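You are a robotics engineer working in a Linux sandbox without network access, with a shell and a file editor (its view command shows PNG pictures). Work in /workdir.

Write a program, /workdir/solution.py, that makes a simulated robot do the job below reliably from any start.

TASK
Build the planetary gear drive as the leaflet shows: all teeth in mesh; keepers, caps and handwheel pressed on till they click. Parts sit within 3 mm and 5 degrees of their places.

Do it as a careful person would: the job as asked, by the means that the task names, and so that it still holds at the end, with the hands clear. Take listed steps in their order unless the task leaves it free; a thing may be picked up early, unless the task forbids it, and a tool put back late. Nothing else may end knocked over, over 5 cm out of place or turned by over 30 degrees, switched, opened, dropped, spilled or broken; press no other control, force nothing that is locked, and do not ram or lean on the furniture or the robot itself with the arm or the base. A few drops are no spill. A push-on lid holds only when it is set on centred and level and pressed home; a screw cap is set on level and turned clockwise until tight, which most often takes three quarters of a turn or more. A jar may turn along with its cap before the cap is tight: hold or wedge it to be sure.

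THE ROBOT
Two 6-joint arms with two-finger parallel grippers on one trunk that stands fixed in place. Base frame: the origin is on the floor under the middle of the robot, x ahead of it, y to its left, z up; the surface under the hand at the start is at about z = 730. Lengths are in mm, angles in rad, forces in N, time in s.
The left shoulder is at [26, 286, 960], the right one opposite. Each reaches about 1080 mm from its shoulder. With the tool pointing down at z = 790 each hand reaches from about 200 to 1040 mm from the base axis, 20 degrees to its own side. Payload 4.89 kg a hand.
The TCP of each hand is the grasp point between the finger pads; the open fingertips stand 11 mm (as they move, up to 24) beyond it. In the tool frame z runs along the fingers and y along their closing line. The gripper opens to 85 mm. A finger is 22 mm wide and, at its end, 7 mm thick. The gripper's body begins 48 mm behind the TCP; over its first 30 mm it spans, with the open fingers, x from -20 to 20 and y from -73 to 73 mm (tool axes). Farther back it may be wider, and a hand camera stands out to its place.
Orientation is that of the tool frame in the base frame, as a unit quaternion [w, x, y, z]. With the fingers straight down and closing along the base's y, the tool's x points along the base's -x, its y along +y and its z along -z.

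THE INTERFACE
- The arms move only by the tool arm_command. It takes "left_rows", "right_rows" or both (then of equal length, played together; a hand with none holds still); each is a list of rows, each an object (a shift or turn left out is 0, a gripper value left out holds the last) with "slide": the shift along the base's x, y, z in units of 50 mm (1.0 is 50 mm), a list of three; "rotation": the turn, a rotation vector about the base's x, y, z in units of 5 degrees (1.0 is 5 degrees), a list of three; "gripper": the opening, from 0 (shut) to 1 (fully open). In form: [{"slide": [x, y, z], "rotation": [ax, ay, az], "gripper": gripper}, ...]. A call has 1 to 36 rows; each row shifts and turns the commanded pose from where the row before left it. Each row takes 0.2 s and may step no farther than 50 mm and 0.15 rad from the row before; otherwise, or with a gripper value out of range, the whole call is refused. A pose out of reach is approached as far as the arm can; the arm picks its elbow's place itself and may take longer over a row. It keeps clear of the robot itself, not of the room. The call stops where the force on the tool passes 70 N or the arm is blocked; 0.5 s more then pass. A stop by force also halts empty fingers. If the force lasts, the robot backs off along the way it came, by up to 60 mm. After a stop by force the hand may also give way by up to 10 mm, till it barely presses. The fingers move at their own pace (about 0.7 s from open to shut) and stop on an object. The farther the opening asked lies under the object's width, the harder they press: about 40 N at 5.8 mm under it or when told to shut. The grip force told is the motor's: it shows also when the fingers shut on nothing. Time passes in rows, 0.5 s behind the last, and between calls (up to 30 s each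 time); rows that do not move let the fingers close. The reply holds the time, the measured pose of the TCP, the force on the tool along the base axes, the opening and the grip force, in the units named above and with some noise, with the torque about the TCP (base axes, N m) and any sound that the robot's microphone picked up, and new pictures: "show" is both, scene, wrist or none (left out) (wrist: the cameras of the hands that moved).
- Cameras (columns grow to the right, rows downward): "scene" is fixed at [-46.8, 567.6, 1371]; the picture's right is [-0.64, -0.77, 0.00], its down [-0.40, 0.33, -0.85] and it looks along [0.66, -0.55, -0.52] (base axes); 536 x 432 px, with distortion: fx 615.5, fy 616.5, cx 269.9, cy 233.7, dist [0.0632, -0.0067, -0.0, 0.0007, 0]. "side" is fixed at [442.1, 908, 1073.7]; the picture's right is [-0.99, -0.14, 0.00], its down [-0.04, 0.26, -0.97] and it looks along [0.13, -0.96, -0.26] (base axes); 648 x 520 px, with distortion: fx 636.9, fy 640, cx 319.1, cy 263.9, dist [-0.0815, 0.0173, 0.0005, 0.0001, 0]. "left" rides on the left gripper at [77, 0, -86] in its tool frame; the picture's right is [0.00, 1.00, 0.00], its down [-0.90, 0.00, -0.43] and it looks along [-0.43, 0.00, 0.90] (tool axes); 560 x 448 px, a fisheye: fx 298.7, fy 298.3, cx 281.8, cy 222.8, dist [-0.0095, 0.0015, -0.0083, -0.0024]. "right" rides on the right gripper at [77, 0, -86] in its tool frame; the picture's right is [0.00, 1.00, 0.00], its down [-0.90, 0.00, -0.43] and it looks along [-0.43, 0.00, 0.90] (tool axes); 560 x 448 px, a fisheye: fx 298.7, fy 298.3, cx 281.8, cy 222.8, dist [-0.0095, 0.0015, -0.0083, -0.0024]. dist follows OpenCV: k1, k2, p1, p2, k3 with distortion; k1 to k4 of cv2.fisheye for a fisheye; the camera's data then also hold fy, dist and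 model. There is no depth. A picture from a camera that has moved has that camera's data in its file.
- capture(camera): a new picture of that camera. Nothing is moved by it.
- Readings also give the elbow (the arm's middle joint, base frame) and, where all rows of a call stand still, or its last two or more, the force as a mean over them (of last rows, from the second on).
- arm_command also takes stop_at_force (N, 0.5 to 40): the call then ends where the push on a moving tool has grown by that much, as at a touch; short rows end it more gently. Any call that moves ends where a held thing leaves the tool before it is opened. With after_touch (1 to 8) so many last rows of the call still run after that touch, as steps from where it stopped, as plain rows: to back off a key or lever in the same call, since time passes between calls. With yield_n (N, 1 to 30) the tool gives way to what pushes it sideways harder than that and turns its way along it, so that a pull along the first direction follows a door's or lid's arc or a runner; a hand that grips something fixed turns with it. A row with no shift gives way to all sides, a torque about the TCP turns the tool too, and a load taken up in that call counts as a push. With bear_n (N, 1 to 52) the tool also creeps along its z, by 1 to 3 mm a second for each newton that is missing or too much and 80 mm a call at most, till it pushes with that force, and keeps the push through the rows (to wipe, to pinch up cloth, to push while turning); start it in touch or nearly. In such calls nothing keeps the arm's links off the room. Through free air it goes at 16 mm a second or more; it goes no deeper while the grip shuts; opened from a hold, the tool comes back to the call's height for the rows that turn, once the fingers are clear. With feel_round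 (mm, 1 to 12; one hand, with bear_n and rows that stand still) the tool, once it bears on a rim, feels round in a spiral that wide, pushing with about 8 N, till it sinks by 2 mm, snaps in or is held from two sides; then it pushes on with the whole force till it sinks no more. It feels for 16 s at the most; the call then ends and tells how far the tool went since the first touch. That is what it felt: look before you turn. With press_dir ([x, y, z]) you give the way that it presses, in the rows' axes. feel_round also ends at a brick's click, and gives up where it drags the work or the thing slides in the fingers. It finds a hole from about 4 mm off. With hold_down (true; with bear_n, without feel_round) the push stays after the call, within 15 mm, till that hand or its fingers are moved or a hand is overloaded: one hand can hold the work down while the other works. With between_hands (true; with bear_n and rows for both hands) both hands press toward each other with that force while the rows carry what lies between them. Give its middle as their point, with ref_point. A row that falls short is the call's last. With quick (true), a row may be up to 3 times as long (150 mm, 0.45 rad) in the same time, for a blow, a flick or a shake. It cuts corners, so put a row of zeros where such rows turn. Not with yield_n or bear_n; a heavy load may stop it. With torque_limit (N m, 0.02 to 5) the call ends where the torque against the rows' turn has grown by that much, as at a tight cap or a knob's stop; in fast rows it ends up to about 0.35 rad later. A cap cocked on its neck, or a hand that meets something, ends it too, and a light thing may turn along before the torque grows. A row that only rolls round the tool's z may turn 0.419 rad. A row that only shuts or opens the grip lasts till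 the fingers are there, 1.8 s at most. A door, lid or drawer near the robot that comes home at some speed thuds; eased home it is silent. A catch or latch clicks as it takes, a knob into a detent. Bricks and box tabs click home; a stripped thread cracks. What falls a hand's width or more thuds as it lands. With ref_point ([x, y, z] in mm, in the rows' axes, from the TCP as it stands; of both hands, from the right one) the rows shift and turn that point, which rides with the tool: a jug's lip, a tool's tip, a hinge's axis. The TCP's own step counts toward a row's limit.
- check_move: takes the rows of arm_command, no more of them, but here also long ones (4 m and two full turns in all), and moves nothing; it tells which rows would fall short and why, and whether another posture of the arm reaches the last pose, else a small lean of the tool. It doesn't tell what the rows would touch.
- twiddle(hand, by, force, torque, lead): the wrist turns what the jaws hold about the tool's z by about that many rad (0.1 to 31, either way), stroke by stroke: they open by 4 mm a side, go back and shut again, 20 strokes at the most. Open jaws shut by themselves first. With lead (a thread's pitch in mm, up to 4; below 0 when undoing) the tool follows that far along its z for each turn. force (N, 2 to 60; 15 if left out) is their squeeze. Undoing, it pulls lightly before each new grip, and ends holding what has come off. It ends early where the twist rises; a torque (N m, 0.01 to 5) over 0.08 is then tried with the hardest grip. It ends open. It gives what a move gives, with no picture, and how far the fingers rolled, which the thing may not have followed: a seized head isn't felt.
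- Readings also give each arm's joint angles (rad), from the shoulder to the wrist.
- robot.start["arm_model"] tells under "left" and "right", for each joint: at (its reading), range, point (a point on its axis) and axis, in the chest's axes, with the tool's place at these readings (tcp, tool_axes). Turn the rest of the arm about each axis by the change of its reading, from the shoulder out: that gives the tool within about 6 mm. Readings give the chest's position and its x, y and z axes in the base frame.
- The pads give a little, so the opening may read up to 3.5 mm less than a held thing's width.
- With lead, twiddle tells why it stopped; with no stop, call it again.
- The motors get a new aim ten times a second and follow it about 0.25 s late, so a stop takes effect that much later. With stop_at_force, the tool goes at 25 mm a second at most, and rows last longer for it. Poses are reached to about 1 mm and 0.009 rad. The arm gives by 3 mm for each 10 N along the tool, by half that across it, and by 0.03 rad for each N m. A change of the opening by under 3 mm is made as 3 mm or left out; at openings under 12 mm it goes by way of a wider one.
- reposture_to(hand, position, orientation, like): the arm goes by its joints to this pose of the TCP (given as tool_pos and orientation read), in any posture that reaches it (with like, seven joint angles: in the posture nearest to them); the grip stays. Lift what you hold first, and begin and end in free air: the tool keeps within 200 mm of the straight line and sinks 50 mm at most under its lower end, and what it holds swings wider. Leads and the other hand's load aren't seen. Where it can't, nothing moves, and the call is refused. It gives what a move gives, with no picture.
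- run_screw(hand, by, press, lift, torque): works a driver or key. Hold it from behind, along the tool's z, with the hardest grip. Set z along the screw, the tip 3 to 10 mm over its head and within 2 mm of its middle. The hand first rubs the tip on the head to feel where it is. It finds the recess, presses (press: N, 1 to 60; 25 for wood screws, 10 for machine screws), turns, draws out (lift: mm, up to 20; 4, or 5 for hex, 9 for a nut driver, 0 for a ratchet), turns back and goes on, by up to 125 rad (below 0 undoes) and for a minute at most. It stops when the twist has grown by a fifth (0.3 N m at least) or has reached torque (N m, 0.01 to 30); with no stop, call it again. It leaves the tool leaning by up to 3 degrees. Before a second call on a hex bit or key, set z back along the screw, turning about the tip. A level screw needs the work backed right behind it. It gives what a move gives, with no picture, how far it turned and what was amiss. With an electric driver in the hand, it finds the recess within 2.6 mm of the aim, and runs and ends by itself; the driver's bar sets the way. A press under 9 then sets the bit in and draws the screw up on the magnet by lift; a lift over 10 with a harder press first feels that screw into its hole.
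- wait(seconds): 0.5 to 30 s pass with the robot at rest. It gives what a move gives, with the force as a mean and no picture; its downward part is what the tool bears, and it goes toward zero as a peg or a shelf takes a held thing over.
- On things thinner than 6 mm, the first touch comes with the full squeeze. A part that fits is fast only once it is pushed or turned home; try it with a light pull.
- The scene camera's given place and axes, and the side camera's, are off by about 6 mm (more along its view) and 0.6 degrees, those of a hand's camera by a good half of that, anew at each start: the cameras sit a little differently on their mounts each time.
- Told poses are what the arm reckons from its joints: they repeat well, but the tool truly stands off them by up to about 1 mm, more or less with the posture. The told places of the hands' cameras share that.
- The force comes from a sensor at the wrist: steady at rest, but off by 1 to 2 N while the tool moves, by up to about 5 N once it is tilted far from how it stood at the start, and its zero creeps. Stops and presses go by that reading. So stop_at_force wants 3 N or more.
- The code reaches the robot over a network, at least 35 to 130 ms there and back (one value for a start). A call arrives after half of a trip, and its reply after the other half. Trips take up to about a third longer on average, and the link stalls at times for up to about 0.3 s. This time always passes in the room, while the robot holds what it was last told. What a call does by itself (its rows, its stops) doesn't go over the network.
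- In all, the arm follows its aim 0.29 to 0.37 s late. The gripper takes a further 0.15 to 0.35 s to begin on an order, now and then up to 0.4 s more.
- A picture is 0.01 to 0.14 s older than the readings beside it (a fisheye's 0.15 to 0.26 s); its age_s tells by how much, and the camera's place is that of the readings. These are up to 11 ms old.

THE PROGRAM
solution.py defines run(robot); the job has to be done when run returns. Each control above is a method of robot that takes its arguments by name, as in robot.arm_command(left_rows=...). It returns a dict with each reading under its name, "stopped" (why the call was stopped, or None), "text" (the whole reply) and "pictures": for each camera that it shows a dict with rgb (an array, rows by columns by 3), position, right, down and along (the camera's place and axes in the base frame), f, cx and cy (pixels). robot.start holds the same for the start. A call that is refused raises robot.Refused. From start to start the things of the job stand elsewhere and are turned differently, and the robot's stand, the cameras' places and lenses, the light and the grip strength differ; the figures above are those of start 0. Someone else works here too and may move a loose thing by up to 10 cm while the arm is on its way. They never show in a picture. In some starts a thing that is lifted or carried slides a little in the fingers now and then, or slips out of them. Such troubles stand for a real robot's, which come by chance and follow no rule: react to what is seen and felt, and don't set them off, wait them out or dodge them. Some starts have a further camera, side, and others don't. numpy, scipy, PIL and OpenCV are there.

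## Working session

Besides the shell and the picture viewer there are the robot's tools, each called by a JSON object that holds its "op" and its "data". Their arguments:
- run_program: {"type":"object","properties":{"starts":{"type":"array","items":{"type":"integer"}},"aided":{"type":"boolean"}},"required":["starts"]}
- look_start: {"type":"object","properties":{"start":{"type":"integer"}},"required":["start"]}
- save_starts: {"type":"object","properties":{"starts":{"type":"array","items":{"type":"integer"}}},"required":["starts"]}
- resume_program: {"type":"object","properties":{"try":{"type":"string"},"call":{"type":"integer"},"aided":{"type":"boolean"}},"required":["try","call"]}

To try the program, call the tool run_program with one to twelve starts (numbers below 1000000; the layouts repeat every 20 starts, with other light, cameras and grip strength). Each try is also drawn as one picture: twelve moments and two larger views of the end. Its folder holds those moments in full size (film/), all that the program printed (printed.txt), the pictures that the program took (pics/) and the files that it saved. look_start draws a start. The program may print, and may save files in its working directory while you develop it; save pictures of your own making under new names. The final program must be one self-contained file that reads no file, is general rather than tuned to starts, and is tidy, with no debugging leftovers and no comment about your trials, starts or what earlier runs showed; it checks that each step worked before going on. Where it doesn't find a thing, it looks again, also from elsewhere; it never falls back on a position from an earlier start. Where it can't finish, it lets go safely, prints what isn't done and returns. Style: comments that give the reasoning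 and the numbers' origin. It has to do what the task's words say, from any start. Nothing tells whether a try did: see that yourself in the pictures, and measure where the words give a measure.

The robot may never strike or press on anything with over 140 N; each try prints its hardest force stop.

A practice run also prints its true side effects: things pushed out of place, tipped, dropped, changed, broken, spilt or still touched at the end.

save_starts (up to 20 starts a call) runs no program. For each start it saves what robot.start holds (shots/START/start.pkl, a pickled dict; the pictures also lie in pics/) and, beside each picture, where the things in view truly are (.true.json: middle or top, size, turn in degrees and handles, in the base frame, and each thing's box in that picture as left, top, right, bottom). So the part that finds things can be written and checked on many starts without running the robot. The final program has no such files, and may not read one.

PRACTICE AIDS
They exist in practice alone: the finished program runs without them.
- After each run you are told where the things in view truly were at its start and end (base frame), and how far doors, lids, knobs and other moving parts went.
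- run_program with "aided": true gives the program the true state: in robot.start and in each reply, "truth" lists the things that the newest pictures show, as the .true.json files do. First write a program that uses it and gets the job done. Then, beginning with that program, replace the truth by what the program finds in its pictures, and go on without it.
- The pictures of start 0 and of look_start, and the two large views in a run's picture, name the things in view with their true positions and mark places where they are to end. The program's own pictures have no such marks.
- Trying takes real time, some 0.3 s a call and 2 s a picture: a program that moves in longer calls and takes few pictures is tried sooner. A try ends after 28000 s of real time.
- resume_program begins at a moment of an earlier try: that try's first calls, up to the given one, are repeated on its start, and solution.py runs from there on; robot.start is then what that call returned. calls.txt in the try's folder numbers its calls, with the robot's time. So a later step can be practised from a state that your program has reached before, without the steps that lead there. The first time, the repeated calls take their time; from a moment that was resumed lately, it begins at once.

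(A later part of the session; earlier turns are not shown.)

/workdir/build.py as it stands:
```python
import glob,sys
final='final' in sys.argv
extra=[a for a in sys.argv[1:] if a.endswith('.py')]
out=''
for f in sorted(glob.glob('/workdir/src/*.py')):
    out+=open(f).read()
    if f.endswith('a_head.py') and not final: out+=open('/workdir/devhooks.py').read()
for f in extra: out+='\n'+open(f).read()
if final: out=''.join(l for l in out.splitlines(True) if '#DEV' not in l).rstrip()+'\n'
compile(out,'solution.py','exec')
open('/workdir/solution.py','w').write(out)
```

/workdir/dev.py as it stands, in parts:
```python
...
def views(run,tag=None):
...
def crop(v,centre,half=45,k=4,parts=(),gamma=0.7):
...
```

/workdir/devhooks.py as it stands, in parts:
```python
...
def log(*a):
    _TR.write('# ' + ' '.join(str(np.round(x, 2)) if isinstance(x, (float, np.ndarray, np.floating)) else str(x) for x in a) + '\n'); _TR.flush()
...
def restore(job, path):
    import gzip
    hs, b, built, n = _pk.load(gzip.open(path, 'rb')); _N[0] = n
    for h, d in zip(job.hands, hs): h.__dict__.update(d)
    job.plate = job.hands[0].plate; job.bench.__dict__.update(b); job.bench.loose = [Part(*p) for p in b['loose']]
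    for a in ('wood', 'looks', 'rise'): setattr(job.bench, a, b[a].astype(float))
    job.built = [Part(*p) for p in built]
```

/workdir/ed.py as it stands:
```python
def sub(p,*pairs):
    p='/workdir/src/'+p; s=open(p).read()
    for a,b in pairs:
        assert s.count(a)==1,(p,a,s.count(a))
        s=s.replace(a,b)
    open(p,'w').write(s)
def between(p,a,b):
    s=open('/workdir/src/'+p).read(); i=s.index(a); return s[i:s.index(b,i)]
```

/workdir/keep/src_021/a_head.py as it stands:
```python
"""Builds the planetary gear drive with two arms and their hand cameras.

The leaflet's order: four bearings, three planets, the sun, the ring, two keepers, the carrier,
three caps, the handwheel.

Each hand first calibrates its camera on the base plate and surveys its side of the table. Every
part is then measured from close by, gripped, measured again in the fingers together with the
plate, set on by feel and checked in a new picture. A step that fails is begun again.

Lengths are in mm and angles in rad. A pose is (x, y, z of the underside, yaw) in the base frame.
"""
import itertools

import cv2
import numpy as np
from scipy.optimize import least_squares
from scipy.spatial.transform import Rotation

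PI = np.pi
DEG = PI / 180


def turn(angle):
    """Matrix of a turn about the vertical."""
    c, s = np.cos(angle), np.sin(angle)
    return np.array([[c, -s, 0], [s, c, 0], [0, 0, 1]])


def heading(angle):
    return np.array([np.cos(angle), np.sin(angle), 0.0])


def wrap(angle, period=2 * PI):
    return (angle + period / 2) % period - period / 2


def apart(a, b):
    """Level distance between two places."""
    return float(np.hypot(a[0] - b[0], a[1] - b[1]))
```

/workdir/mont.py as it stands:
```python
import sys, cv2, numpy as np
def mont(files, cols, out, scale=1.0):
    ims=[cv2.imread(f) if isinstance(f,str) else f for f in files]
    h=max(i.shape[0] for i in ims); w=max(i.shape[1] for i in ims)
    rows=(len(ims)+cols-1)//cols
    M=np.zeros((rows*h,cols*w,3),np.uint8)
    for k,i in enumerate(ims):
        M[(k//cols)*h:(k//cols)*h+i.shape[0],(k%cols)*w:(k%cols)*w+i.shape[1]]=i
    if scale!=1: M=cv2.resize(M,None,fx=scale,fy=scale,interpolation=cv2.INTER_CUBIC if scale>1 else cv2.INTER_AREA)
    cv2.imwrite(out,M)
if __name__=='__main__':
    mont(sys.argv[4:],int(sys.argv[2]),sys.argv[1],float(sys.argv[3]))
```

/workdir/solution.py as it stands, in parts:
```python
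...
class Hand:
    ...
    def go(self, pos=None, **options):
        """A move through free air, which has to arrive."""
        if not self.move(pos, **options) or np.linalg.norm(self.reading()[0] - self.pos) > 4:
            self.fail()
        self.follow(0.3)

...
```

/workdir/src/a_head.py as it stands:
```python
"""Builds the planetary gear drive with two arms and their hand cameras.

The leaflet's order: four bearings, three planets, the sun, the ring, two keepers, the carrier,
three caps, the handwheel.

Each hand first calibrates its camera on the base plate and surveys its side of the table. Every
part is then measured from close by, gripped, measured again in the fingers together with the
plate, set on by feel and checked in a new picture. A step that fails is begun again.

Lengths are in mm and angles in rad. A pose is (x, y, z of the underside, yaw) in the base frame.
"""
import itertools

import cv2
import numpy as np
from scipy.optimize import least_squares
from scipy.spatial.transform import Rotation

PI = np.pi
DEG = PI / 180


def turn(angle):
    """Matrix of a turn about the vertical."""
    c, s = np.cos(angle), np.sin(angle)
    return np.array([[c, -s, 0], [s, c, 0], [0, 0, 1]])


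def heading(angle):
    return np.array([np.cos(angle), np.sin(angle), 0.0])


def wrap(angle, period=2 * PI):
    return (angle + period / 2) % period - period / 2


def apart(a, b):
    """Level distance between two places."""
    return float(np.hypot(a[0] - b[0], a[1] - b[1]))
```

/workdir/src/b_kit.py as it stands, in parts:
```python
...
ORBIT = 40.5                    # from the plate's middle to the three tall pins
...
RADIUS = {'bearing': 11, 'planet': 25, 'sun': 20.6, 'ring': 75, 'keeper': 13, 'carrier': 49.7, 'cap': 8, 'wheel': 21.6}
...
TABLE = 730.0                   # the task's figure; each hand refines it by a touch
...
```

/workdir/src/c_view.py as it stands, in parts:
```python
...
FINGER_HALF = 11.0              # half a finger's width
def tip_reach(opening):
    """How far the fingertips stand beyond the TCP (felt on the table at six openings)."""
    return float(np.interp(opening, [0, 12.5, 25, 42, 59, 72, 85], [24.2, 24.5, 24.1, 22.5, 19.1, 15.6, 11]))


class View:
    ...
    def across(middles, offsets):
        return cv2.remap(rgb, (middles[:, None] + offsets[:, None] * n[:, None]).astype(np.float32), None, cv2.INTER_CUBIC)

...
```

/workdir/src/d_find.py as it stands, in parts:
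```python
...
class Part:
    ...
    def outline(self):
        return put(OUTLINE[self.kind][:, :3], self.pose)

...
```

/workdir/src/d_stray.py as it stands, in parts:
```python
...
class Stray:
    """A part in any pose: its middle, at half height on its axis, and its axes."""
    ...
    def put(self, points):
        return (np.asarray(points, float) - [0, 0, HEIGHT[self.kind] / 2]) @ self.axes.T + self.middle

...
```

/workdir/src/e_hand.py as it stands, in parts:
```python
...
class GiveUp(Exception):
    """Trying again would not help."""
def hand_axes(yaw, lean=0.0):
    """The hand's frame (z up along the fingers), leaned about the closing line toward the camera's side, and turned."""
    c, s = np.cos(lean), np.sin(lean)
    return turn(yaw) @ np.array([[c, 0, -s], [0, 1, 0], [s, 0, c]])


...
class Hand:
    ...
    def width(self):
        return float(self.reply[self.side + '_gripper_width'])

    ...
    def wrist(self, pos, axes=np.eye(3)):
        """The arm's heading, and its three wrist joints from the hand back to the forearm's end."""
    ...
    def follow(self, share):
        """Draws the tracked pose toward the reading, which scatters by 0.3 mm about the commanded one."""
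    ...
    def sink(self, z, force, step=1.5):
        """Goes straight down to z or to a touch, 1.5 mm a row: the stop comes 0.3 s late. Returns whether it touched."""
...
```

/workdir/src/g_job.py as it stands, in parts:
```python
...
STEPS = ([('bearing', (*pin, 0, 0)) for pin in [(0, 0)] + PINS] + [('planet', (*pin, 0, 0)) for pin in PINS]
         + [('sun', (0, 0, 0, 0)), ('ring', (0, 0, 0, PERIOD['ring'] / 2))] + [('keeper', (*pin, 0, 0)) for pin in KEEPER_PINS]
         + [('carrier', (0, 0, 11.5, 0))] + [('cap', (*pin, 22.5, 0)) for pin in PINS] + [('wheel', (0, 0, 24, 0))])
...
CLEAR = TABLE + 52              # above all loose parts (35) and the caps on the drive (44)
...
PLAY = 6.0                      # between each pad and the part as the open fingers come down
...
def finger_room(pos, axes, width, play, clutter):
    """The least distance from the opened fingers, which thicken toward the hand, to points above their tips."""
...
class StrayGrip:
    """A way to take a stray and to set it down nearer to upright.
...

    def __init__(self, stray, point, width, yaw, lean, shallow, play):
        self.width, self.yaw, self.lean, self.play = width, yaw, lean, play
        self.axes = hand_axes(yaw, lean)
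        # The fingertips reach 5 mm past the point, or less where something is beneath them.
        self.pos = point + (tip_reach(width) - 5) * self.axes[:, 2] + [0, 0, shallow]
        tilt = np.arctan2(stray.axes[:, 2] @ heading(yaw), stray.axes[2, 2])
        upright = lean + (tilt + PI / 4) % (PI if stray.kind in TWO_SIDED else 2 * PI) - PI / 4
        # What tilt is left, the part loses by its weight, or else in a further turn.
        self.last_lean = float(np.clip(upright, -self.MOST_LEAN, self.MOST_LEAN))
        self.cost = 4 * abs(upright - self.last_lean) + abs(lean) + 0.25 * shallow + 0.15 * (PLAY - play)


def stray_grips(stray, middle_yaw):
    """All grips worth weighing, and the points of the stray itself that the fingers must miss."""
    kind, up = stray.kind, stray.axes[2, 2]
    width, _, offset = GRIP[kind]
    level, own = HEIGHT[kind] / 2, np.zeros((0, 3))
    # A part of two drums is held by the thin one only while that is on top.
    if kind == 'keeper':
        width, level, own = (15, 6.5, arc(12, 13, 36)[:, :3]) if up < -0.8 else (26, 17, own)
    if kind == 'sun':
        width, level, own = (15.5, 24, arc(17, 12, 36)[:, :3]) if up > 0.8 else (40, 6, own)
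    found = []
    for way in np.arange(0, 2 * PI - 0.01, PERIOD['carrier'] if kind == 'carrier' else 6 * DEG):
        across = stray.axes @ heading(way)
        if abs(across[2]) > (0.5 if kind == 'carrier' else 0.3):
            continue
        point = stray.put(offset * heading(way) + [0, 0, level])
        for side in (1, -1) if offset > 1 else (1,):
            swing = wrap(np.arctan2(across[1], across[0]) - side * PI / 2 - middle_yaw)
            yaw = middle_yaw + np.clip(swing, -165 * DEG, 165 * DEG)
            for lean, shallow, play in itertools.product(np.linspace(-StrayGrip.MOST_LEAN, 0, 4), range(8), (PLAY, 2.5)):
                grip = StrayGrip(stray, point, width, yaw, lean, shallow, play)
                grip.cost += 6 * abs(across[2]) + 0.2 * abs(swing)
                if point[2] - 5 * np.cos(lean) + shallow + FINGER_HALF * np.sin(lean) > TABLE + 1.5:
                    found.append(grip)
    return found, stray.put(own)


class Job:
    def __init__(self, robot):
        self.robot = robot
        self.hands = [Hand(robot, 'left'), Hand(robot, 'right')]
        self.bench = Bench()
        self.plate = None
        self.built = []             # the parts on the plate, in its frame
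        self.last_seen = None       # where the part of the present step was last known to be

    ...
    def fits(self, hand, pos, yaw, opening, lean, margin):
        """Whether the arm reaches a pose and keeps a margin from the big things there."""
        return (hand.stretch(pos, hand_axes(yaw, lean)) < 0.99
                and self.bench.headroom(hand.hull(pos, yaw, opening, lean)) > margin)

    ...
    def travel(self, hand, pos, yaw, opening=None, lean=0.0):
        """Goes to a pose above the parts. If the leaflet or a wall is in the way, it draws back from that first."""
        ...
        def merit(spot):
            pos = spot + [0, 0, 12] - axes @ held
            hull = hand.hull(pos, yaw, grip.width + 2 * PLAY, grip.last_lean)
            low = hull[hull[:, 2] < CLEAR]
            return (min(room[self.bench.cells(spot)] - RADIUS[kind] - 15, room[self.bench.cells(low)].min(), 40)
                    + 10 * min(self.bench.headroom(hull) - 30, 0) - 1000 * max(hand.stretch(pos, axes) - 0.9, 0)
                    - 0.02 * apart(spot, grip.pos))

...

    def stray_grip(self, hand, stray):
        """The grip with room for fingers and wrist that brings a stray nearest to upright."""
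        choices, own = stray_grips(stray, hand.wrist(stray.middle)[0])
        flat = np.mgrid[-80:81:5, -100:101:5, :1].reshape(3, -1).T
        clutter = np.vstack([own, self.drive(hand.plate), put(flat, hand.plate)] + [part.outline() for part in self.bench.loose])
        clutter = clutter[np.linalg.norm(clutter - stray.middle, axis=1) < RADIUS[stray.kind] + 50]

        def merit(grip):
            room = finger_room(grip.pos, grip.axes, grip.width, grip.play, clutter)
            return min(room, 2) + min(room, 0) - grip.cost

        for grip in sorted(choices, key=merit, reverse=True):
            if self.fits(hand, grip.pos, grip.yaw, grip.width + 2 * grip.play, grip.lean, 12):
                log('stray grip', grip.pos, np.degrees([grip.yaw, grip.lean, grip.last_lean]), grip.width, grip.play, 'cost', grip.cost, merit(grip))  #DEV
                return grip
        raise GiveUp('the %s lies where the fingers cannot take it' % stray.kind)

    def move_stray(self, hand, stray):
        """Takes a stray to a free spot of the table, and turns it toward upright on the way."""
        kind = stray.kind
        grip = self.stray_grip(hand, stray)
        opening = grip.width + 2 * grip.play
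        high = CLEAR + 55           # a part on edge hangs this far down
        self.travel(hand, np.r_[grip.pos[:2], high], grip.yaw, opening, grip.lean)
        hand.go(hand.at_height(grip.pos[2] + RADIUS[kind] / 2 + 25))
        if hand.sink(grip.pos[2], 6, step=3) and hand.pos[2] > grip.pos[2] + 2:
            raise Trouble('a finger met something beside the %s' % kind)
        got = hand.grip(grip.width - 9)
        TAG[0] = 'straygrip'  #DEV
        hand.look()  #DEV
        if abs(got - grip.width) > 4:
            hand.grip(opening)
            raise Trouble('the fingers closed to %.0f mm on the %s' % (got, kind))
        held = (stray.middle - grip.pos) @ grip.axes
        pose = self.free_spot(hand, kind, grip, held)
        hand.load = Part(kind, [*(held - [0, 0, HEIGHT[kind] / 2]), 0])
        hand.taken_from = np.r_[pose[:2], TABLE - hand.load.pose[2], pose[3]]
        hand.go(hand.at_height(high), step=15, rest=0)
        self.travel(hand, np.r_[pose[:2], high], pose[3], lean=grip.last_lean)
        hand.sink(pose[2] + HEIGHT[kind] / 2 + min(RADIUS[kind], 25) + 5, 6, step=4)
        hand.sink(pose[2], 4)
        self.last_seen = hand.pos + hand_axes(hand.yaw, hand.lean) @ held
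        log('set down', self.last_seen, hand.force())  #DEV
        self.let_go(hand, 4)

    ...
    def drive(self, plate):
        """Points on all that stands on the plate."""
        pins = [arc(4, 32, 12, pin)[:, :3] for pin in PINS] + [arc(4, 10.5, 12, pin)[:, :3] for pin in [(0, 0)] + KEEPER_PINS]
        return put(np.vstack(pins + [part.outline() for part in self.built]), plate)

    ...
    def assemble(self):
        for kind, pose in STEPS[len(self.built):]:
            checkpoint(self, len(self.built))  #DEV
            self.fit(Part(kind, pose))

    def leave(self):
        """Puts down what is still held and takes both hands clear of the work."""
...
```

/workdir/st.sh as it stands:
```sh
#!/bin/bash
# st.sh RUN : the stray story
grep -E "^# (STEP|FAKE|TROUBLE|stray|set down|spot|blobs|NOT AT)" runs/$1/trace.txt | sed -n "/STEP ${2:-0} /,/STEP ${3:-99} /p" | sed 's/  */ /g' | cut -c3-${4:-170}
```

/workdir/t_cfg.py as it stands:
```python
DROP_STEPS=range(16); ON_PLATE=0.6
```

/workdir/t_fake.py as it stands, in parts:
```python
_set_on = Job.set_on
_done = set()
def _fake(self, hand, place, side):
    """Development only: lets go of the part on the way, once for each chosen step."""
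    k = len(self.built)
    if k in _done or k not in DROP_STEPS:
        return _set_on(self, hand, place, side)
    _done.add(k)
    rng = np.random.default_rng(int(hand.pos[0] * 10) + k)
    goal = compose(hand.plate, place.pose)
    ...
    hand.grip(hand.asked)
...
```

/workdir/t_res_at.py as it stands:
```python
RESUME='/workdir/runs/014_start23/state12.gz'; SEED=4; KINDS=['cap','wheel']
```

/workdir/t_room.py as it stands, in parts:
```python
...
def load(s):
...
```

View /workdir/v/a.png

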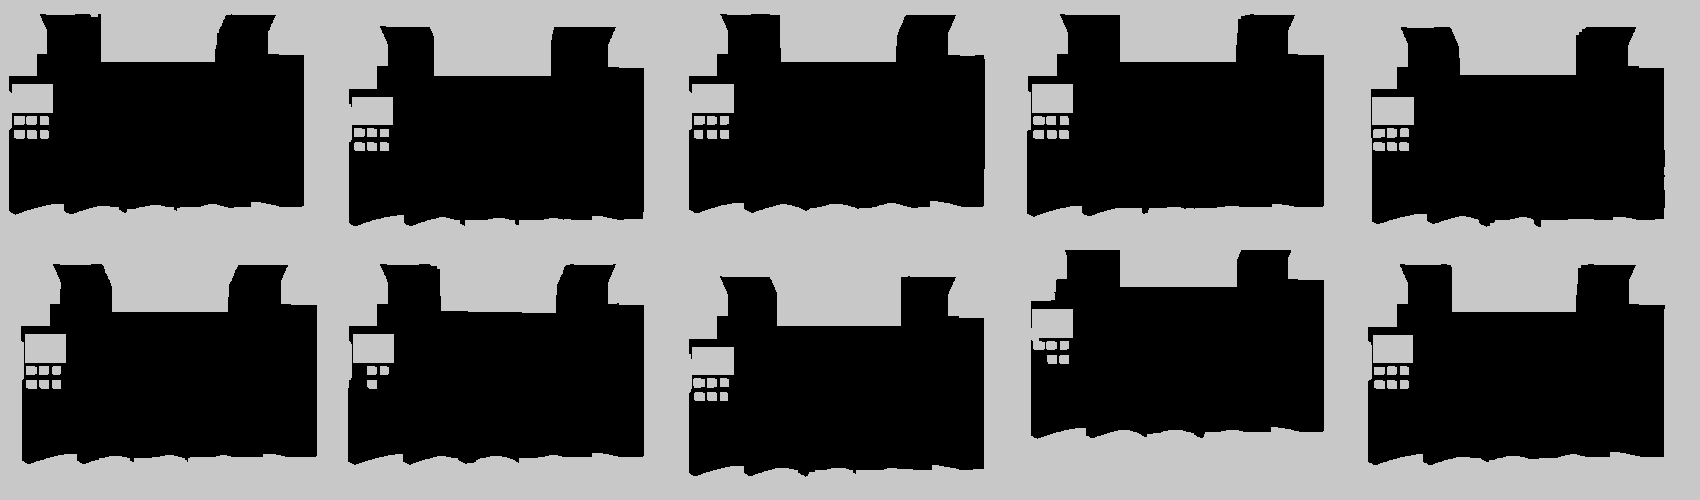

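```bash
cd /workdir && echo "DROP_STEPS=range(7,16); ON_PLATE=0.6" > t_cfg.py; python3 build.py t_fake.py t_cfg.py
```

```text
(no output)
```

{"op": "run_program", "data": {"starts": [1,6], "aided": true}}

```text
start 1: the program ran to its end; ended at 1655 s after 922 calls; force stops 0; side effects: none; picture: runs/022_start1/film.png
truly, at the start (base frame, mm): ball bearing middle [513.0, -186.0, 735.0], turned -128.0 degrees; ball bearing middle [664.0, -240.0, 735.0], turned 57.0 degrees; ball bearing middle [474.0, -284.0, 735.0], turned -63.0 degrees; ball bearing middle [410.0, -217.0, 735.0], turned 85.0 degrees; planet gear middle [294.0, 194.0, 736.0], turned -163.0 degrees; planet gear middle [333.0, 102.0, 736.0], turned 97.0 degrees; planet gear middle [510.0, 167.0, 736.0], turned 71.0 degrees; sun gear middle [656.0, 159.0, 747.0], turned -122.0 degrees; ring gear middle [691.0, 322.0, 736.0], turned -101.0 degrees; planet carrier middle [729.0, -58.0, 735.0], turned 179.0 degrees; pin cap middle [536.0, -269.0, 736.0], turned 118.0 degrees; pin cap middle [803.0, -250.0, 736.0], turned -54.0 degrees; pin cap middle [415.0, 112.0, 736.0], turned -138.0 degrees; ribbed handwheel middle [601.0, -151.0, 738.0], turned -119.0 degrees; ring keeper middle [594.0, -280.0, 740.0], turned 64.0 degrees; ring keeper middle [447.0, -17.0, 740.0], turned -142.0 degrees
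truly, at the end (base frame, mm): ball bearing middle [554.0, -25.0, 743.0], turned -117.0 degrees; ball bearing middle [555.0, 45.0, 743.0], turned 44.0 degrees; ball bearing middle [574.0, 10.0, 743.0], turned -64.0 degrees; ball bearing middle [615.0, 10.0, 743.0], turned 84.0 degrees; planet gear middle [555.0, 45.0, 744.0], turned 163.0 degrees; planet gear middle [554.0, -25.0, 744.0], turned 117.0 degrees; planet gear middle [616.0, 9.0, 744.0], turned 43.0 degrees; sun gear middle [574.0, 10.0, 755.0], turned -147.0 degrees; ring gear middle [575.0, 9.0, 744.0], turned -131.0 degrees; planet carrier middle [570.0, 19.0, 754.0], turned 31.0 degrees; pin cap middle [615.0, 10.0, 767.0], turned -152.0 degrees; pin cap middle [554.0, -25.0, 767.0], turned -124.0 degrees; pin cap middle [554.0, 45.0, 767.0], turned 111.0 degrees; ribbed handwheel middle [574.0, 10.0, 770.0], turned -47.0 degrees; ring keeper middle [575.0, 93.0, 749.0], turned 14.0 degrees; ring keeper middle [575.0, -73.0, 749.0], turned 9.0 degrees
Step 3: the bearing slid in the fingers.
Step 8: fake drop.
Step 9: fake drop.
Step 10: fake drop.
Step 10: the right arm: stopped in row 6 (right hand): the held thing left the tool; the commanded pose is now the measured one.
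Step 11: fake drop.
Step 12: fake drop.
Step 13: fake drop.
Step 14: fake drop.
Step 15: fake drop.
Step 15: the right arm: stopped in row 4 (right hand): the held thing left the tool; the commanded pose is now the measured one.
Step 15: the right arm: stopped in row 5 (right hand): the held thing left the tool; the commanded pose is now the measured one.
Step 15: the cap slid in the fingers.
Step 16: fake drop.
The drive is built.

start 6: the program ran to its end; ended at 1855 s after 985 calls; force stops 0; side effects: none; picture: runs/022_start6/film.png
truly, at the start (base frame, mm): ball bearing middle [465.0, -126.0, 735.0], turned 116.0 degrees; ball bearing middle [577.0, -356.0, 735.0], turned -91.0 degrees; ball bearing middle [778.0, -314.0, 735.0], turned 62.0 degrees; ball bearing middle [595.0, -272.0, 735.0], turned 23.0 degrees; planet gear middle [733.0, 353.0, 736.0], turned 67.0 degrees; planet gear middle [649.0, 392.0, 736.0], turned -107.0 degrees; planet gear middle [551.0, 223.0, 736.0], turned -103.0 degrees; sun gear middle [462.0, -64.0, 747.0], turned 145.0 degrees; ring gear middle [766.0, 225.0, 736.0], turned -90.0 degrees; planet carrier middle [691.0, -312.0, 735.0], turned 20.0 degrees; pin cap middle [434.0, 22.0, 736.0], turned 132.0 degrees; pin cap middle [784.0, 16.0, 736.0], turned 124.0 degrees; pin cap middle [735.0, -149.0, 736.0], turned 156.0 degrees; ribbed handwheel middle [625.0, -433.0, 738.0], turned 48.0 degrees; ring keeper middle [492.0, 15.0, 740.0], turned 25.0 degrees; ring keeper middle [762.0, 117.0, 740.0], turned -87.0 degrees
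truly, at the end (base frame, mm): ball bearing middle [626.0, 10.0, 743.0], turned 114.0 degrees; ball bearing middle [605.0, 45.0, 743.0], turned -101.0 degrees; ball bearing middle [605.0, -25.0, 743.0], turned 71.0 degrees; ball bearing middle [666.0, 10.0, 743.0], turned 23.0 degrees; planet gear middle [666.0, 11.0, 744.0], turned 66.0 degrees; planet gear middle [605.0, -25.0, 744.0], turned -122.0 degrees; planet gear middle [605.0, 45.0, 744.0], turned -122.0 degrees; sun gear middle [625.0, 10.0, 755.0], turned -175.0 degrees; ring gear middle [625.0, 9.0, 744.0], turned 102.0 degrees; planet carrier middle [621.0, 1.0, 754.0], turned 150.0 degrees; pin cap middle [666.0, 10.0, 767.0], turned 50.0 degrees; pin cap middle [660.0, -29.0, 744.0], turned -21.0 degrees; pin cap middle [605.0, 45.0, 767.0], turned -47.0 degrees; ribbed handwheel middle [625.0, -433.0, 738.0], turned 48.0 degrees; ring keeper middle [626.0, -73.0, 749.0], turned 12.0 degrees; ring keeper middle [625.0, 93.0, 749.0], turned 175.0 degrees
Step 8: fake drop.
Step 9: the left arm: stopped in row 3 (left hand): the held thing left the tool; the commanded pose is now the measured one.
Step 9: fake drop.
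Step 9: the ring is no longer where it was seen.
Step 10: fake drop.
Step 11: fake drop.
Step 12: fake drop.
Step 13: fake drop.
Step 14: fake drop.
Step 15: fake drop.
Step 15: a finger met something beside the cap.
Step 15: a finger met something beside the cap.
Step 15: a finger met something beside the cap.
Step 15: a finger met something beside the cap.
Step 15: a finger met something beside the cap.
Step 15: a finger met something beside the cap.
Step 15: a finger met something beside the cap.
Step 15: a finger met something beside the cap.
Step 15: a finger met something beside the cap.
Stopped: the cap could not be fitted. Not fitted: cap, wheel.
```

```bash
cd /workdir; ./st.sh 022_start1 9 99 125 | grep -v blobs | grep -v "^spot" | head -70; echo ======; ./st.sh 022_start6 14 99 140 | head -14; grep -E "STOP|stopped" runs/022_start6/trace.txt | tail -4 | cut -c1-140
```

```text
STEP 9 after call 289
FAKE DROP keeper 7 10
TROUBLE fake drop
stray keeper [592.41 -19.44 749.16] axis [ 0.01 -0.02 -1. ] [0.24 0.57]
stray grip [601.22 -29.86 773.89] [-49.9 -45. 45. ] 15 2.5 cost 9.57 -7.57
set down [ 679.92 -200.11 742.31] [ 0.8 0.1 -0.1]
stray keeper [ 684.44 -199.77 743.21] axis [ 0.04 1. -0.06] [0.61 0.34]
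stray grip [ 685.24 -179.85 756.27] [ 87.71 -45. 45. ] 26 6.0 cost 1.39 0.61
TROUBLE the right arm: stopped in row 6 (right hand): the held thing left the tool; the commanded pose is now the measured 
stray keeper [ 783.38 -245.6 743.31] axis [0.49 0.87 0.05] [0.53 0.32]
stray grip [ 786.58 -239.95 767.65] [60.38 0. 45. ] 26 6.0 cost 4.65 -2.65
set down [ 700.15 -199.93 743.86] [1.4 0.1 0.1]
stray keeper [ 698.65 -197.93 742.47] axis [-0.05 0.87 0.49] [0.7 0.31]
stray grip [ 697.95 -187.36 763.99] [ 94.19 -15. 45. ] 26 6.0 cost 0.77 1.23
set down [ 680.22 -199.9 742.42] [ 1.5 -0.1 0.3]
stray keeper [ 680.91 -200.23 741.06] axis [-0.03 0.01 1. ] [0.81 0.36]
STEP 10 after call 418
FAKE DROP keeper 2 4
TROUBLE fake drop
stray keeper [546.69 47.85 763.44] axis [0.46 0.18 0.87] [-0.02 -0.01]
stray keeper [536.43 17.98 772.2 ] axis [ 0.59 -0.3 0.75] [-0.05 -0.03]
stray keeper [553.23 47.55 758. ] axis [ 0.65 -0.64 -0.41] [-0.02 0.08]
stray keeper [ 749.34 -232.76 741.08] axis [ 0.02 0.01 -1. ] [0.63 0.53]
stray grip [ 761.46 -239.1 765.81] [-27.28 -45. 45. ] 15 6.0 cost 8.99 -6.99
set down [ 679.95 -199.93 743.38] [ 0.4 -0.4 -0.6]
stray keeper [ 682.06 -200.05 743.99] axis [ 0.01 1. -0.06] [0.6 0.34]
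stray grip [ 682.26 -180.13 757.01] [ 89.46 -45. 45. ] 26 6.0 cost 1.59 0.41
set down [ 679.75 -200.08 740.63] [ 0.6 -0.5 0.1]
stray keeper [ 680.04 -199.95 741.04] axis [-0.01 0.03 1. ] [0.81 0.36]
STEP 11 after call 535
FAKE DROP carrier 4 5
TROUBLE fake drop
stray carrier [589.15 -38.88 750.22] axis [-0.81 0.47 -0.35] [0.31 0.04]
stray carrier [537.85 103.43 744.07] axis [-0. 1. 0.03] [-0.13 0.02]
stray carrier [604.39 -5.55 761.85] axis [-0.43 0.03 0.9 ] [0.57 0.12]
stray grip [596.59 9.29 770.15] [ 27.73 0. -22.05] 64.7 6.0 cost 1.67 0.33
set down [600.04 240.01 754.09] [-0.3 -0.3 1.3]
stray carrier [599.82 246.49 735.97] axis [-0.01 -0. 1. ] [0.73 0.49]
STEP 12 after call 614
FAKE DROP cap 3 8
TROUBLE fake drop
stray cap [ 584.17 -102.3 736.9 ] axis [0. 0.06 1. ] [0.67 0.31]
STEP 13 after call 656
FAKE DROP cap 3 4
TROUBLE fake drop
stray cap [526.56 58.69 756.58] axis [0.04 0.04 1. ] [0.86 0.29]
stray grip [526.56 58.69 775.97] [18.74 0. 2.77] 16 6.0 cost 0.31 1.69
set down [520.21 180.17 736.42] [ 0.5 -0.1 0.6]
stray cap [520.08 180.75 736.62] axis [-0.01 0.05 1. ] [0.71 0.37]
STEP 14 after call 720
FAKE DROP cap 7 9
TROUBLE fake drop
stray cap [595.77 -61.11 756.51] axis [-0.01 0.09 1. ] [0.88 0.31]
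stray grip [595.77 -61.11 775.9 ] [27.73 0. 1.75] 16 6.0 cost 0.51 0.99
set down [ 500.15 -159.94 736.18] [-0.4 -0.2 1.4]
stray cap [ 500.85 -160.75 736.45] axis [-0.04 0.12 0.99] [0.66 0.36]
TROUBLE the right arm: stopped in row 4 (right hand): the held thing left the tool; the commanded pose is now the measured 
stray cap [ 558.07 -101.66 738.23] axis [0.15 0.37 0.92] [0.68 0.2 ]
stray grip [ 558.07 -101.66 763.62] [66.14 0. 23.45] 16 6.0 cost 1.77 0.23
TROUBLE the right arm: stopped in row 5 (right hand): the held thing left the tool; the commanded pose is now the measured 
stray cap [ 492.52 -281.77 738.46] axis [ 0.97 -0.24 -0.05] [0.7 0.37]
stray grip [ 505.82 -285.12 757.17] [-14.16 -45. 45. ] 16 6.0 cost 2.44 -0.44
set down [ 500.09 -220.3 741.35] [ 0.6 -0.3 0.4]
stray cap [ 498.81 -220.86 736.4 ] axis [0.02 0.06 1. ] [0.68 0.36]
TROUBLE the cap slid in the fingers
stray cap [ 499.08 -220.72 736.14] axis [0.03 0.06 1. ] [0.68 0.36]
STEP 15 after call 878
FAKE DROP wheel 0 5
TROUBLE fake drop
stray wheel [ 594.46 -116.57 738.19] axis [ 0.01 -0.01 1. ] [0.76 0.29]
======
STEP 14 after call 818
FAKE DROP cap 3 5
TROUBLE fake drop
blobs [661.86 -2.22] [([659.0, -31.0], 1.0)]
stray cap [659.37 -28.04 744.52] axis [ 0.01 0.02 -1. ] [0.82 0.57]
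stray grip [656.4 -24. 765.25] [126.25 -15. 45. ] 16 2.5 cost 10.1 -15.13
TROUBLE a finger met something beside the cap
blobs [619.37 -28.04] [([660.0, -29.0], 0.99)]
stray cap [659.23 -28.01 744.65] axis [-0. 0.02 -1. ] [0.81 0.57]
stray grip [656.36 -23.9 764.38] [124.92 -15. 45. ] 16 2.5 cost 9.74 -14.86
TROUBLE a finger met something beside the cap
blobs [619.23 -28.01] [([660.0, -29.0], 1.0)]
stray cap [659.25 -28.27 744.74] axis [-0.02 -0.04 -1. ] [0.82 0.58]
stray grip [656.48 -24.09 763.47] [123.55 -15. 45. ] 16 2.5 cost 9.86 -15.31
931 t1761 r n11 {'stop_at_force': 6} pos[659.8  -28.   774.23] yaw127 F[0.0, 0.1, 2.6] M[-0.02, -0.05, 0.01] w20.8 g0 stopped in row 9 (righ
948 t1792 r n11 {'stop_at_force': 6} pos[659.6  -27.7  774.13] yaw-52 F[-0.3, -0.6, 1.0] M[-0.02, 0.02, 0.03] w21.2 g0 stopped in row 9 (rig
965 t1820 r n11 {'stop_at_force': 6} pos[660.1  -27.8  773.83] yaw-53 F[-0.1, -0.1, 0.7] M[0.0, -0.02, 0.01] w21.2 g0 stopped in row 9 (righ
982 t1849 r n11 {'stop_at_force': 6} pos[659.4  -27.7  773.43] yaw-53 F[0.1, 0.4, 0.8] M[-0.06, -0.03, 0.02] w21.2 g0 stopped in row 10 (rig
```

```bash
cd /workdir && python3 - <<'E'
from dev import *
V=views('022_start6')
R=[v for v in V if v.info['tag']=='round'][-4:]+[v for v in V if v.info['tag']=='trouble'][-2:]
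print([t for t in R[0].info['truth'] if t['name']=='pin cap'])
ims=[crop(v,(660,-29,744),half=45,k=4) for v in R]
cv2.imwrite('v/a.png',np.vstack([np.hstack(ims[:3]),np.hstack(ims[3:])]))
E
```

```text
[{'name': 'pin cap', 'centre': [666.0, 10.0, 767.0], 'size': [16.0, 16.0, 13.0], 'yaw': 50.0, 'tilt': 0, 'foot_top_z': [760.0, 773.0]}, {'name': 'pin cap', 'centre': [660.0, -29.0, 744.0], 'size': [16.0, 16.0, 13.0], 'yaw': -21.0, 'tilt': 180, 'foot_top_z': [738.0, 751.0]}, {'name': 'pin cap', 'centre': [605.0, 45.0, 767.0], 'size': [16.0, 16.0, 13.0], 'yaw': -47.0, 'tilt': 0, 'foot_top_z': [760.0, 773.0]}]
```

View /workdir/v/a.png

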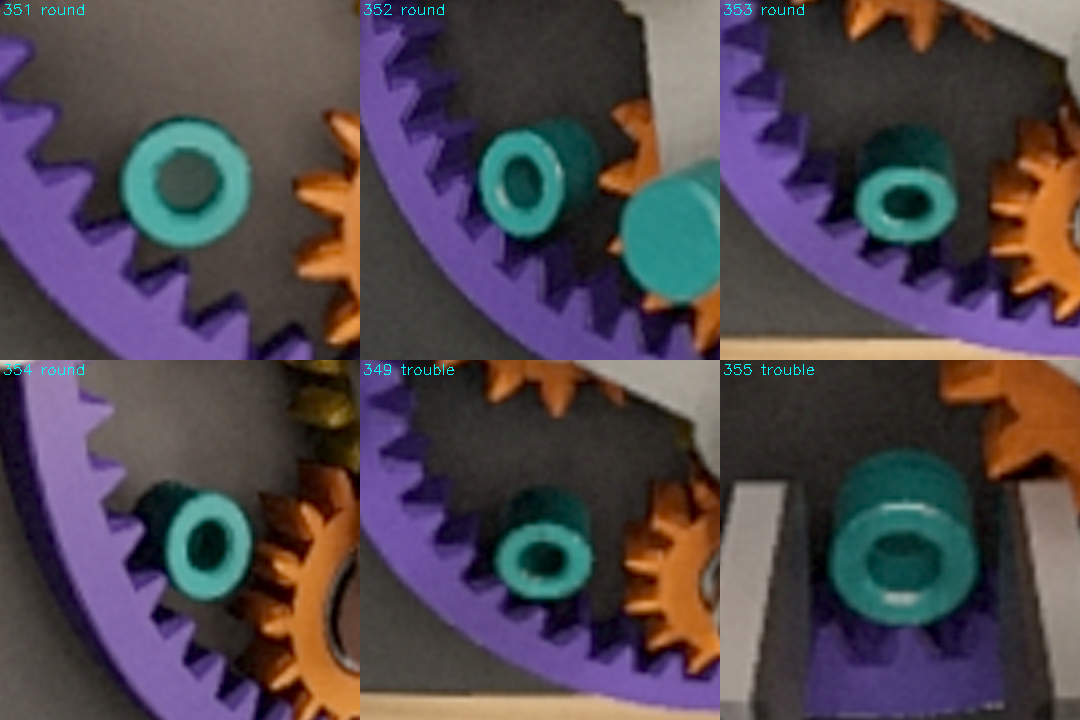

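```bash
cd /workdir && cat > p1.py <<'E'
from ed import *
sub('g_job.py',
(between('g_job.py','    def __init__(self, stray, point, width','        tilt = np.arctan2'),
'''    def __init__(self, stray, point, width, yaw, lean, shallow, aside, play):
        self.width, self.yaw, self.lean, self.play = width, yaw, lean, play
        self.axes = hand_axes(yaw, lean)
        # The fingertips reach 5 mm past the point. Where things are in the way, they stay higher or to one side.
        self.pos = point + self.axes @ [aside, 0, tip_reach(width) - 5] + [0, 0, shallow]
        self.lowest = self.pos[2] - tip_reach(width) * np.cos(lean) - FINGER_HALF * abs(np.sin(lean))
'''),
('''abs(lean) + 0.25 * shallow + 0.15 * (PLAY - play)''','''abs(lean) + 0.25 * (shallow + abs(aside)) + 3 / play'''),
(between('g_job.py','            for lean, shallow, play in','    return found, stray.put(own)'),
'''            leaning = itertools.product(np.array([-45, -30, -15]) * DEG, range(8), [0], (PLAY, 3))
            straight = itertools.product([0.0], range(0, 8, 2), range(-8, 9, 2), (PLAY, 3, 1.5))
            for choice in itertools.chain(leaning, straight):
                grip = StrayGrip(stray, point, width, yaw, *choice)
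                grip.cost += 6 * abs(across[2]) + 0.2 * abs(swing)
                if grip.lowest > TABLE + 1.5:
                    found.append(grip)
'''),
('''            return min(room, 2) + min(room, 0) - grip.cost''','''            return min(room, 2) + 10 * min(room - 0.5, 0) - grip.cost'''),
("""'cost', grip.cost, merit(grip))""","""'cost', grip.cost, merit(grip), 'room', finger_room(grip.pos, grip.axes, grip.width, grip.play, clutter))"""),
)
E
python3 p1.py; cat > t_pocket.py <<'E'
from t_room import *
import dev
job=load(6); job.built=[Part(*s) for s in STEPS[:14]]; hand=job.hands[1]; job.bench.loose=[]
last=[None]
dev.log=lambda *a: last.__setitem__(0,a)
t=time.time()
job.stray_grip(hand,Stray('cap',np.array([659.3,-28.2,744.5]),np.diag([1.,-1,-1]))); print(last[0][1:],time.time()-t)
for r in (30,38,46,52):
    out=[]
    for a in (42,48,54,60):
        m=put(r*heading(-a*DEG)+[0,0,6.5],hand.plate)
        if apart(m,put([ORBIT,0,0],hand.plate))<32: out.append('-'); continue
        job.stray_grip(hand,Stray('cap',m,np.eye(3))); out.append('%.1f'%last[0][-1])
    print(r,out)
E
python3 t_pocket.py
```

```text
(array([651.34, -27.36, 767.89]), array([-6.,  0., 45.]), 16, 1.5, 'cost', np.float64(14.525861928123863), np.float64(-40.651435188068206), 'room', -1.92050665999494) 0.6770195960998535
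30 ['-', '-', '-2.2', '-3.9']
38 ['-', '1.5', '0.5', '0.5']
46 ['-', '-0.3', '0.8', '1.6']
52 ['-3.0', '-1.9', '-0.2', '1.5']
```

```bash
cd /workdir && cat > p1.py <<'E'
from ed import *
sub('g_job.py',
(between('g_job.py','    def stray_grip(self','        opening = grip.width + 2 * grip.play\n        high'),
'''    def stray_grip(self, hand, stray, clutter):
        """The grip with room for fingers and wrist that brings a stray nearest to upright, and the fingers' room."""
        choices, own = stray_grips(stray, hand.wrist(stray.middle)[0])
        clutter = np.vstack([own, clutter])
        rooms = np.array([finger_room(grip.pos, grip.axes, grip.width, grip.play, clutter) for grip in choices])
        merits = np.minimum(rooms, 2) + 10 * np.minimum(rooms - 0.5, 0) - [grip.cost for grip in choices]
        for k in np.argsort(-merits):
            grip = choices[k]
            if self.fits(hand, grip.pos, grip.yaw, grip.width + 2 * grip.play, grip.lean, 12):
                log('stray grip', grip.pos, np.degrees([grip.yaw, grip.lean, grip.last_lean]), grip.width, grip.play, 'cost', grip.cost, 'room', rooms[k])  #DEV
                return grip, rooms[k]
        raise GiveUp('the %s lies where the fingers cannot take it' % stray.kind)

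    def drag(self, hand, stray, clutter):
        """Draws a cap that fell between the gears into the open, with the shut fingertips on its top.

        Returns False if there is no more room nearby.
        """
        walls = clutter[clutter[:, 2] > stray.middle[2], :2]
        shifts = [way * heading(a) for way in range(0, 17, 2) for a in np.arange(0, 360, 15) * DEG]
        shift = max(shifts, key=lambda shift: np.linalg.norm(walls - (stray.middle + shift)[:2], axis=1).min(initial=25))
        log('drag', shift)  #DEV
        if np.linalg.norm(shift) < 3:
            return False
        top = stray.middle + [0, 0, RADIUS['cap'] + tip_reach(0)]
        above = np.r_[top[:2], CLEAR + tip_reach(0)]
        self.travel(hand, above, max(np.arange(-90, 90, 15) * DEG, key=lambda yaw: finger_room(top, turn(yaw), 0, 0, clutter)), 0)
        hand.sink(top[2] - 6, 3)
        hand.go(hand.pos + shift - [0, 0, 1], step=2)       # 1 mm deeper presses with 3 N
        hand.go(above + shift, step=15)
        return True

    def move_stray(self, hand, stray):
        """Takes a stray to a free spot of the table, and turns it toward upright on the way."""
        kind = stray.kind
        flat = np.mgrid[-80:81:5, -100:101:5, :1].reshape(3, -1).T
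        clutter = np.vstack([self.drive(hand.plate), put(flat, hand.plate)] + [part.outline() for part in self.bench.loose])
        clutter = clutter[np.linalg.norm(clutter - stray.middle, axis=1) < RADIUS[kind] + 50]
        grip, room = self.stray_grip(hand, stray, clutter)
        if kind == 'cap' and room < 1 and self.drag(hand, stray, clutter):
            return
'''))
E
python3 p1.py; cat > t_res2.py <<'E'
def run(robot):
    job = Job(robot); restore(job, RESUME)
    for h in job.hands: h.follow(1); h.parked = True; h.asked = h.width()
    job.bench.loose = [p for p in job.bench.loose if p.kind != LOST]
    try:
        job.assemble()
    except (Trouble, GiveUp) as trouble:
        print('Not done:', trouble)
    job.leave()
E
echo "RESUME='/workdir/runs/022_start6/state14.gz'; LOST='cap'" > t_res_at.py; python3 build.py t_res2.py t_res_at.py; tail -2 runs/022_start6/calls.txt | cut -c1-200
```

```text
984 1851.7 s arm_command
985 1855.0 s arm_command
```

{"op": "resume_program", "data": {"try": "022_start6", "call": 985, "aided": true}}

```text
start 6: the program ran to its end; ended at 2463 s after 329 calls; force stops 0; side effects: none; picture: runs/023_start6/film.png
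truly, at the start (base frame, mm): ball bearing middle [465.0, -126.0, 735.0], turned 116.0 degrees; ball bearing middle [577.0, -356.0, 735.0], turned -91.0 degrees; ball bearing middle [778.0, -314.0, 735.0], turned 62.0 degrees; ball bearing middle [595.0, -272.0, 735.0], turned 23.0 degrees; planet gear middle [733.0, 353.0, 736.0], turned 67.0 degrees; planet gear middle [649.0, 392.0, 736.0], turned -107.0 degrees; planet gear middle [551.0, 223.0, 736.0], turned -103.0 degrees; sun gear middle [462.0, -64.0, 747.0], turned 145.0 degrees; ring gear middle [766.0, 225.0, 736.0], turned -90.0 degrees; planet carrier middle [691.0, -312.0, 735.0], turned 20.0 degrees; pin cap middle [434.0, 22.0, 736.0], turned 132.0 degrees; pin cap middle [784.0, 16.0, 736.0], turned 124.0 degrees; pin cap middle [735.0, -149.0, 736.0], turned 156.0 degrees; ribbed handwheel middle [625.0, -433.0, 738.0], turned 48.0 degrees; ring keeper middle [492.0, 15.0, 740.0], turned 25.0 degrees; ring keeper middle [762.0, 117.0, 740.0], turned -87.0 degrees
truly, at the end (base frame, mm): ball bearing middle [626.0, 10.0, 743.0], turned 114.0 degrees; ball bearing middle [605.0, 45.0, 743.0], turned -102.0 degrees; ball bearing middle [605.0, -25.0, 743.0], turned 71.0 degrees; ball bearing middle [666.0, 10.0, 743.0], turned 23.0 degrees; planet gear middle [666.0, 10.0, 744.0], turned 67.0 degrees; planet gear middle [605.0, -26.0, 744.0], turned -123.0 degrees; planet gear middle [605.0, 45.0, 744.0], turned -122.0 degrees; sun gear middle [626.0, 10.0, 755.0], turned -174.0 degrees; ring gear middle [625.0, 9.0, 744.0], turned 102.0 degrees; planet carrier middle [621.0, 1.0, 754.0], turned 150.0 degrees; pin cap middle [666.0, 10.0, 767.0], turned 50.0 degrees; pin cap middle [605.0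, -25.0, 767.0], turned -14.0 degrees; pin cap middle [605.0, 45.0, 767.0], turned -47.0 degrees; ribbed handwheel middle [626.0, 10.0, 770.0], turned 43.0 degrees; ring keeper middle [626.0, -73.0, 749.0], turned 12.0 degrees; ring keeper middle [625.0, 93.0, 749.0], turned 175.0 degrees
Step 15: the cap slid in the fingers.
Step 15: the cap slid in the fingers.
Step 15: the cap slid in the fingers.
Step 15: the cap slid in the fingers.
Step 15: the cap slid in the fingers.
Step 15: the cap slid in the fingers.
Step 15: the left arm: stopped in row 7 (left hand): the held thing left the tool; the commanded pose is now the measured one.
```

```bash
cd /workdir && grep -E "^# " runs/023_start6/trace.txt | grep -vE "blobs|^# (spot|after|grip |aim|hover|seat)" | sed 's/  */ /g' | cut -c3-130 | head -60; grep -A5 "^# drag" runs/023_start6/trace.txt | cut -c1-120 | head -14
```

```text
STEP 14 after call 818
stray cap [659.64 -28.63 744.55] axis [-0.02 0.04 -1. ] [0.8 0.46]
stray grip [658.65 -26.9 763.94] [-60.2 0. 45. ] 16 1.5 cost 12.23 room -2.24
drag [-12. 0. 0.]
stray cap [647.05 -29.21 744.62] axis [ 0.01 0. -1. ] [0.83 0.45]
stray grip [650.69 -38.2 768.41] [-67.98 -30. 45. ] 16 3 cost 10.79 room 1.64
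set down [660.09 180.22 739.55] [-1.5 0. 1.7]
stray cap [662.29 185.07 737.63] axis [ 0.01 -1. -0.06] [0.68 0.37]
stray grip [662.42 171.36 757.34] [-89.45 -45. 45. ] 16 6.0 cost 3.39 room 50.0
set down [660.03 180.12 741.36] [-1.6 -0.3 1.2]
stray cap [663.46 181.82 736.23] axis [-0. 0.03 1. ] [0.69 0.36]
gripped 16.0 held [ 0.15 0.01 -26.82 -0. ] moved [ 0.51 -0.08 0. 0. ] 0.51
held [ 0.05 -0.22 0. 0. ] 0.22 0.22 16.0
TROUBLE the cap slid in the fingers
stray cap [663.62 181.58 736.21] axis [-0.02 0.07 1. ] [0.71 0.36]
gripped 16.0 held [ -0.21 -0.08 -26.97 0. ] moved [ 0.1 -0.35 0. 0. ] 0.51
held [-0. 0.02 0. -0. ] 0.21 0.21 16.0
TROUBLE the cap slid in the fingers
stray cap [663.6 181.25 736.24] axis [0.02 0.04 1. ] [0.7 0.36]
gripped 16.0 held [ -0.08 -0.15 -26.75 -0. ] moved [ 0.18 -0.3 0. 0. ] 0.5
held [0.05 0.19 0. 0. ] 0.21 0.21 16.0
TROUBLE the cap slid in the fingers
stray cap [663.6 180.85 736.13] axis [0.01 0.05 1. ] [0.69 0.35]
gripped 16.0 held [ -0.02 -0.14 -26.95 -0. ] moved [ 0.24 -0.57 0. 0. ] 0.51
held [-0.1 0.01 0. 0. ] 0.2 0.2 16.0
TROUBLE the cap slid in the fingers
stray cap [663.6 180.43 736.17] axis [0.02 0.06 1. ] [0.7 0.37]
gripped 16.0 held [ -0.22 -0.13 -26.7 0. ] moved [0.12 0.05 0. 0. ] 0.51
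held [-0.1 -0.1 0. 0. ] 0.19 0.19 16.0
TROUBLE the cap slid in the fingers
stray cap [663.37 180.3 736.36] axis [-0.01 0.08 1. ] [0.71 0.35]
gripped 16.0 held [ -0.2 0.06 -27.99 -0. ] moved [ 0.3 -0.4 0. 0. ] 0.52
held [-0. -0.22 0. 0. ] 0.24 0.24 16.0
TROUBLE the cap slid in the fingers
TROUBLE the left arm: stopped in row 7 (left hand): the held thing left the tool; the commanded pose is now the measured one
stray cap [735.47 179.66 736.61] axis [-0.01 -0.01 -1. ] [0.71 0.58]
stray grip [747.17 186.8 757.32] [ 31.39 -45. 45. ] 16 6.0 cost 9.5 room 50.0
set down [719.97 180.21 741.36] [-0.9 -0.8 2.2]
stray cap [719.84 184.59 738.93] axis [ 0. -1. -0.05] [0.69 0.38]
stray grip [719.89 170.88 756.64] [-89.8 -45. 45. ] 16 6.0 cost 3.09 room 50.0
set down [720.15 180. 741.16] [-1.3 -0.7 2.4]
stray cap [720.46 178.58 735.92] axis [0. 0.02 1. ] [0.72 0.35]
gripped 16.0 held [ 0.16 -0.18 -26.57 0. ] moved [0.3 0.16 0. 0. ] 0.48
held [ 0. -0.19 0. 0. ] 0.24 0.24 16.0
pressed cap [ 0.35 0.14 -3.26] True
STEP 15 after call 1123
gripped 44.0 held [ -0.63 0.1 -24.04 -0.01] moved [ 0.12 0.24 0. -0.01] 0.52
held [0. 0.05 0. 0. ] 0.5 0.5 44.0
pressed wheel [ 0.76 0.46 -3.56] False
fingertips [ 0.79 -0.04 0.13] True
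# drag [-12.   0.   0.]
829 t1877 l n14  pos[658.9  -27.8  806.47] yaw0 F[-0.4, 0.4, 0.6] M[0.0, -0.1, 0.04] w0.0 g21 
830 t1882 l n25 {'stop_at_force': 3} pos[659.5  -28.1  774.67] yaw-90 F[-0.7, 0.3, 2.0] M[0.03, -0.16, 0.02] w0.0 g15 st
831 t1885 l n8  pos[646.8  -28.4  774.37] yaw-90 F[0.2, 0.7, 4.4] M[-0.04, -0.11, 0.01] w0.0 g15 
832 t1886 l n4  pos[647.6  -28.7  806.07] yaw-90 F[0.0, 0.4, 0.0] M[0.0, -0.06, 0.01] w0.0 g20 
833 t1890 l n14  pos[697.1  -28.8  914.37] yaw-90 F[-0.3, 0.6, -0.2] M[-0.01, -0.09, 0.03] w85.2 g0 
```

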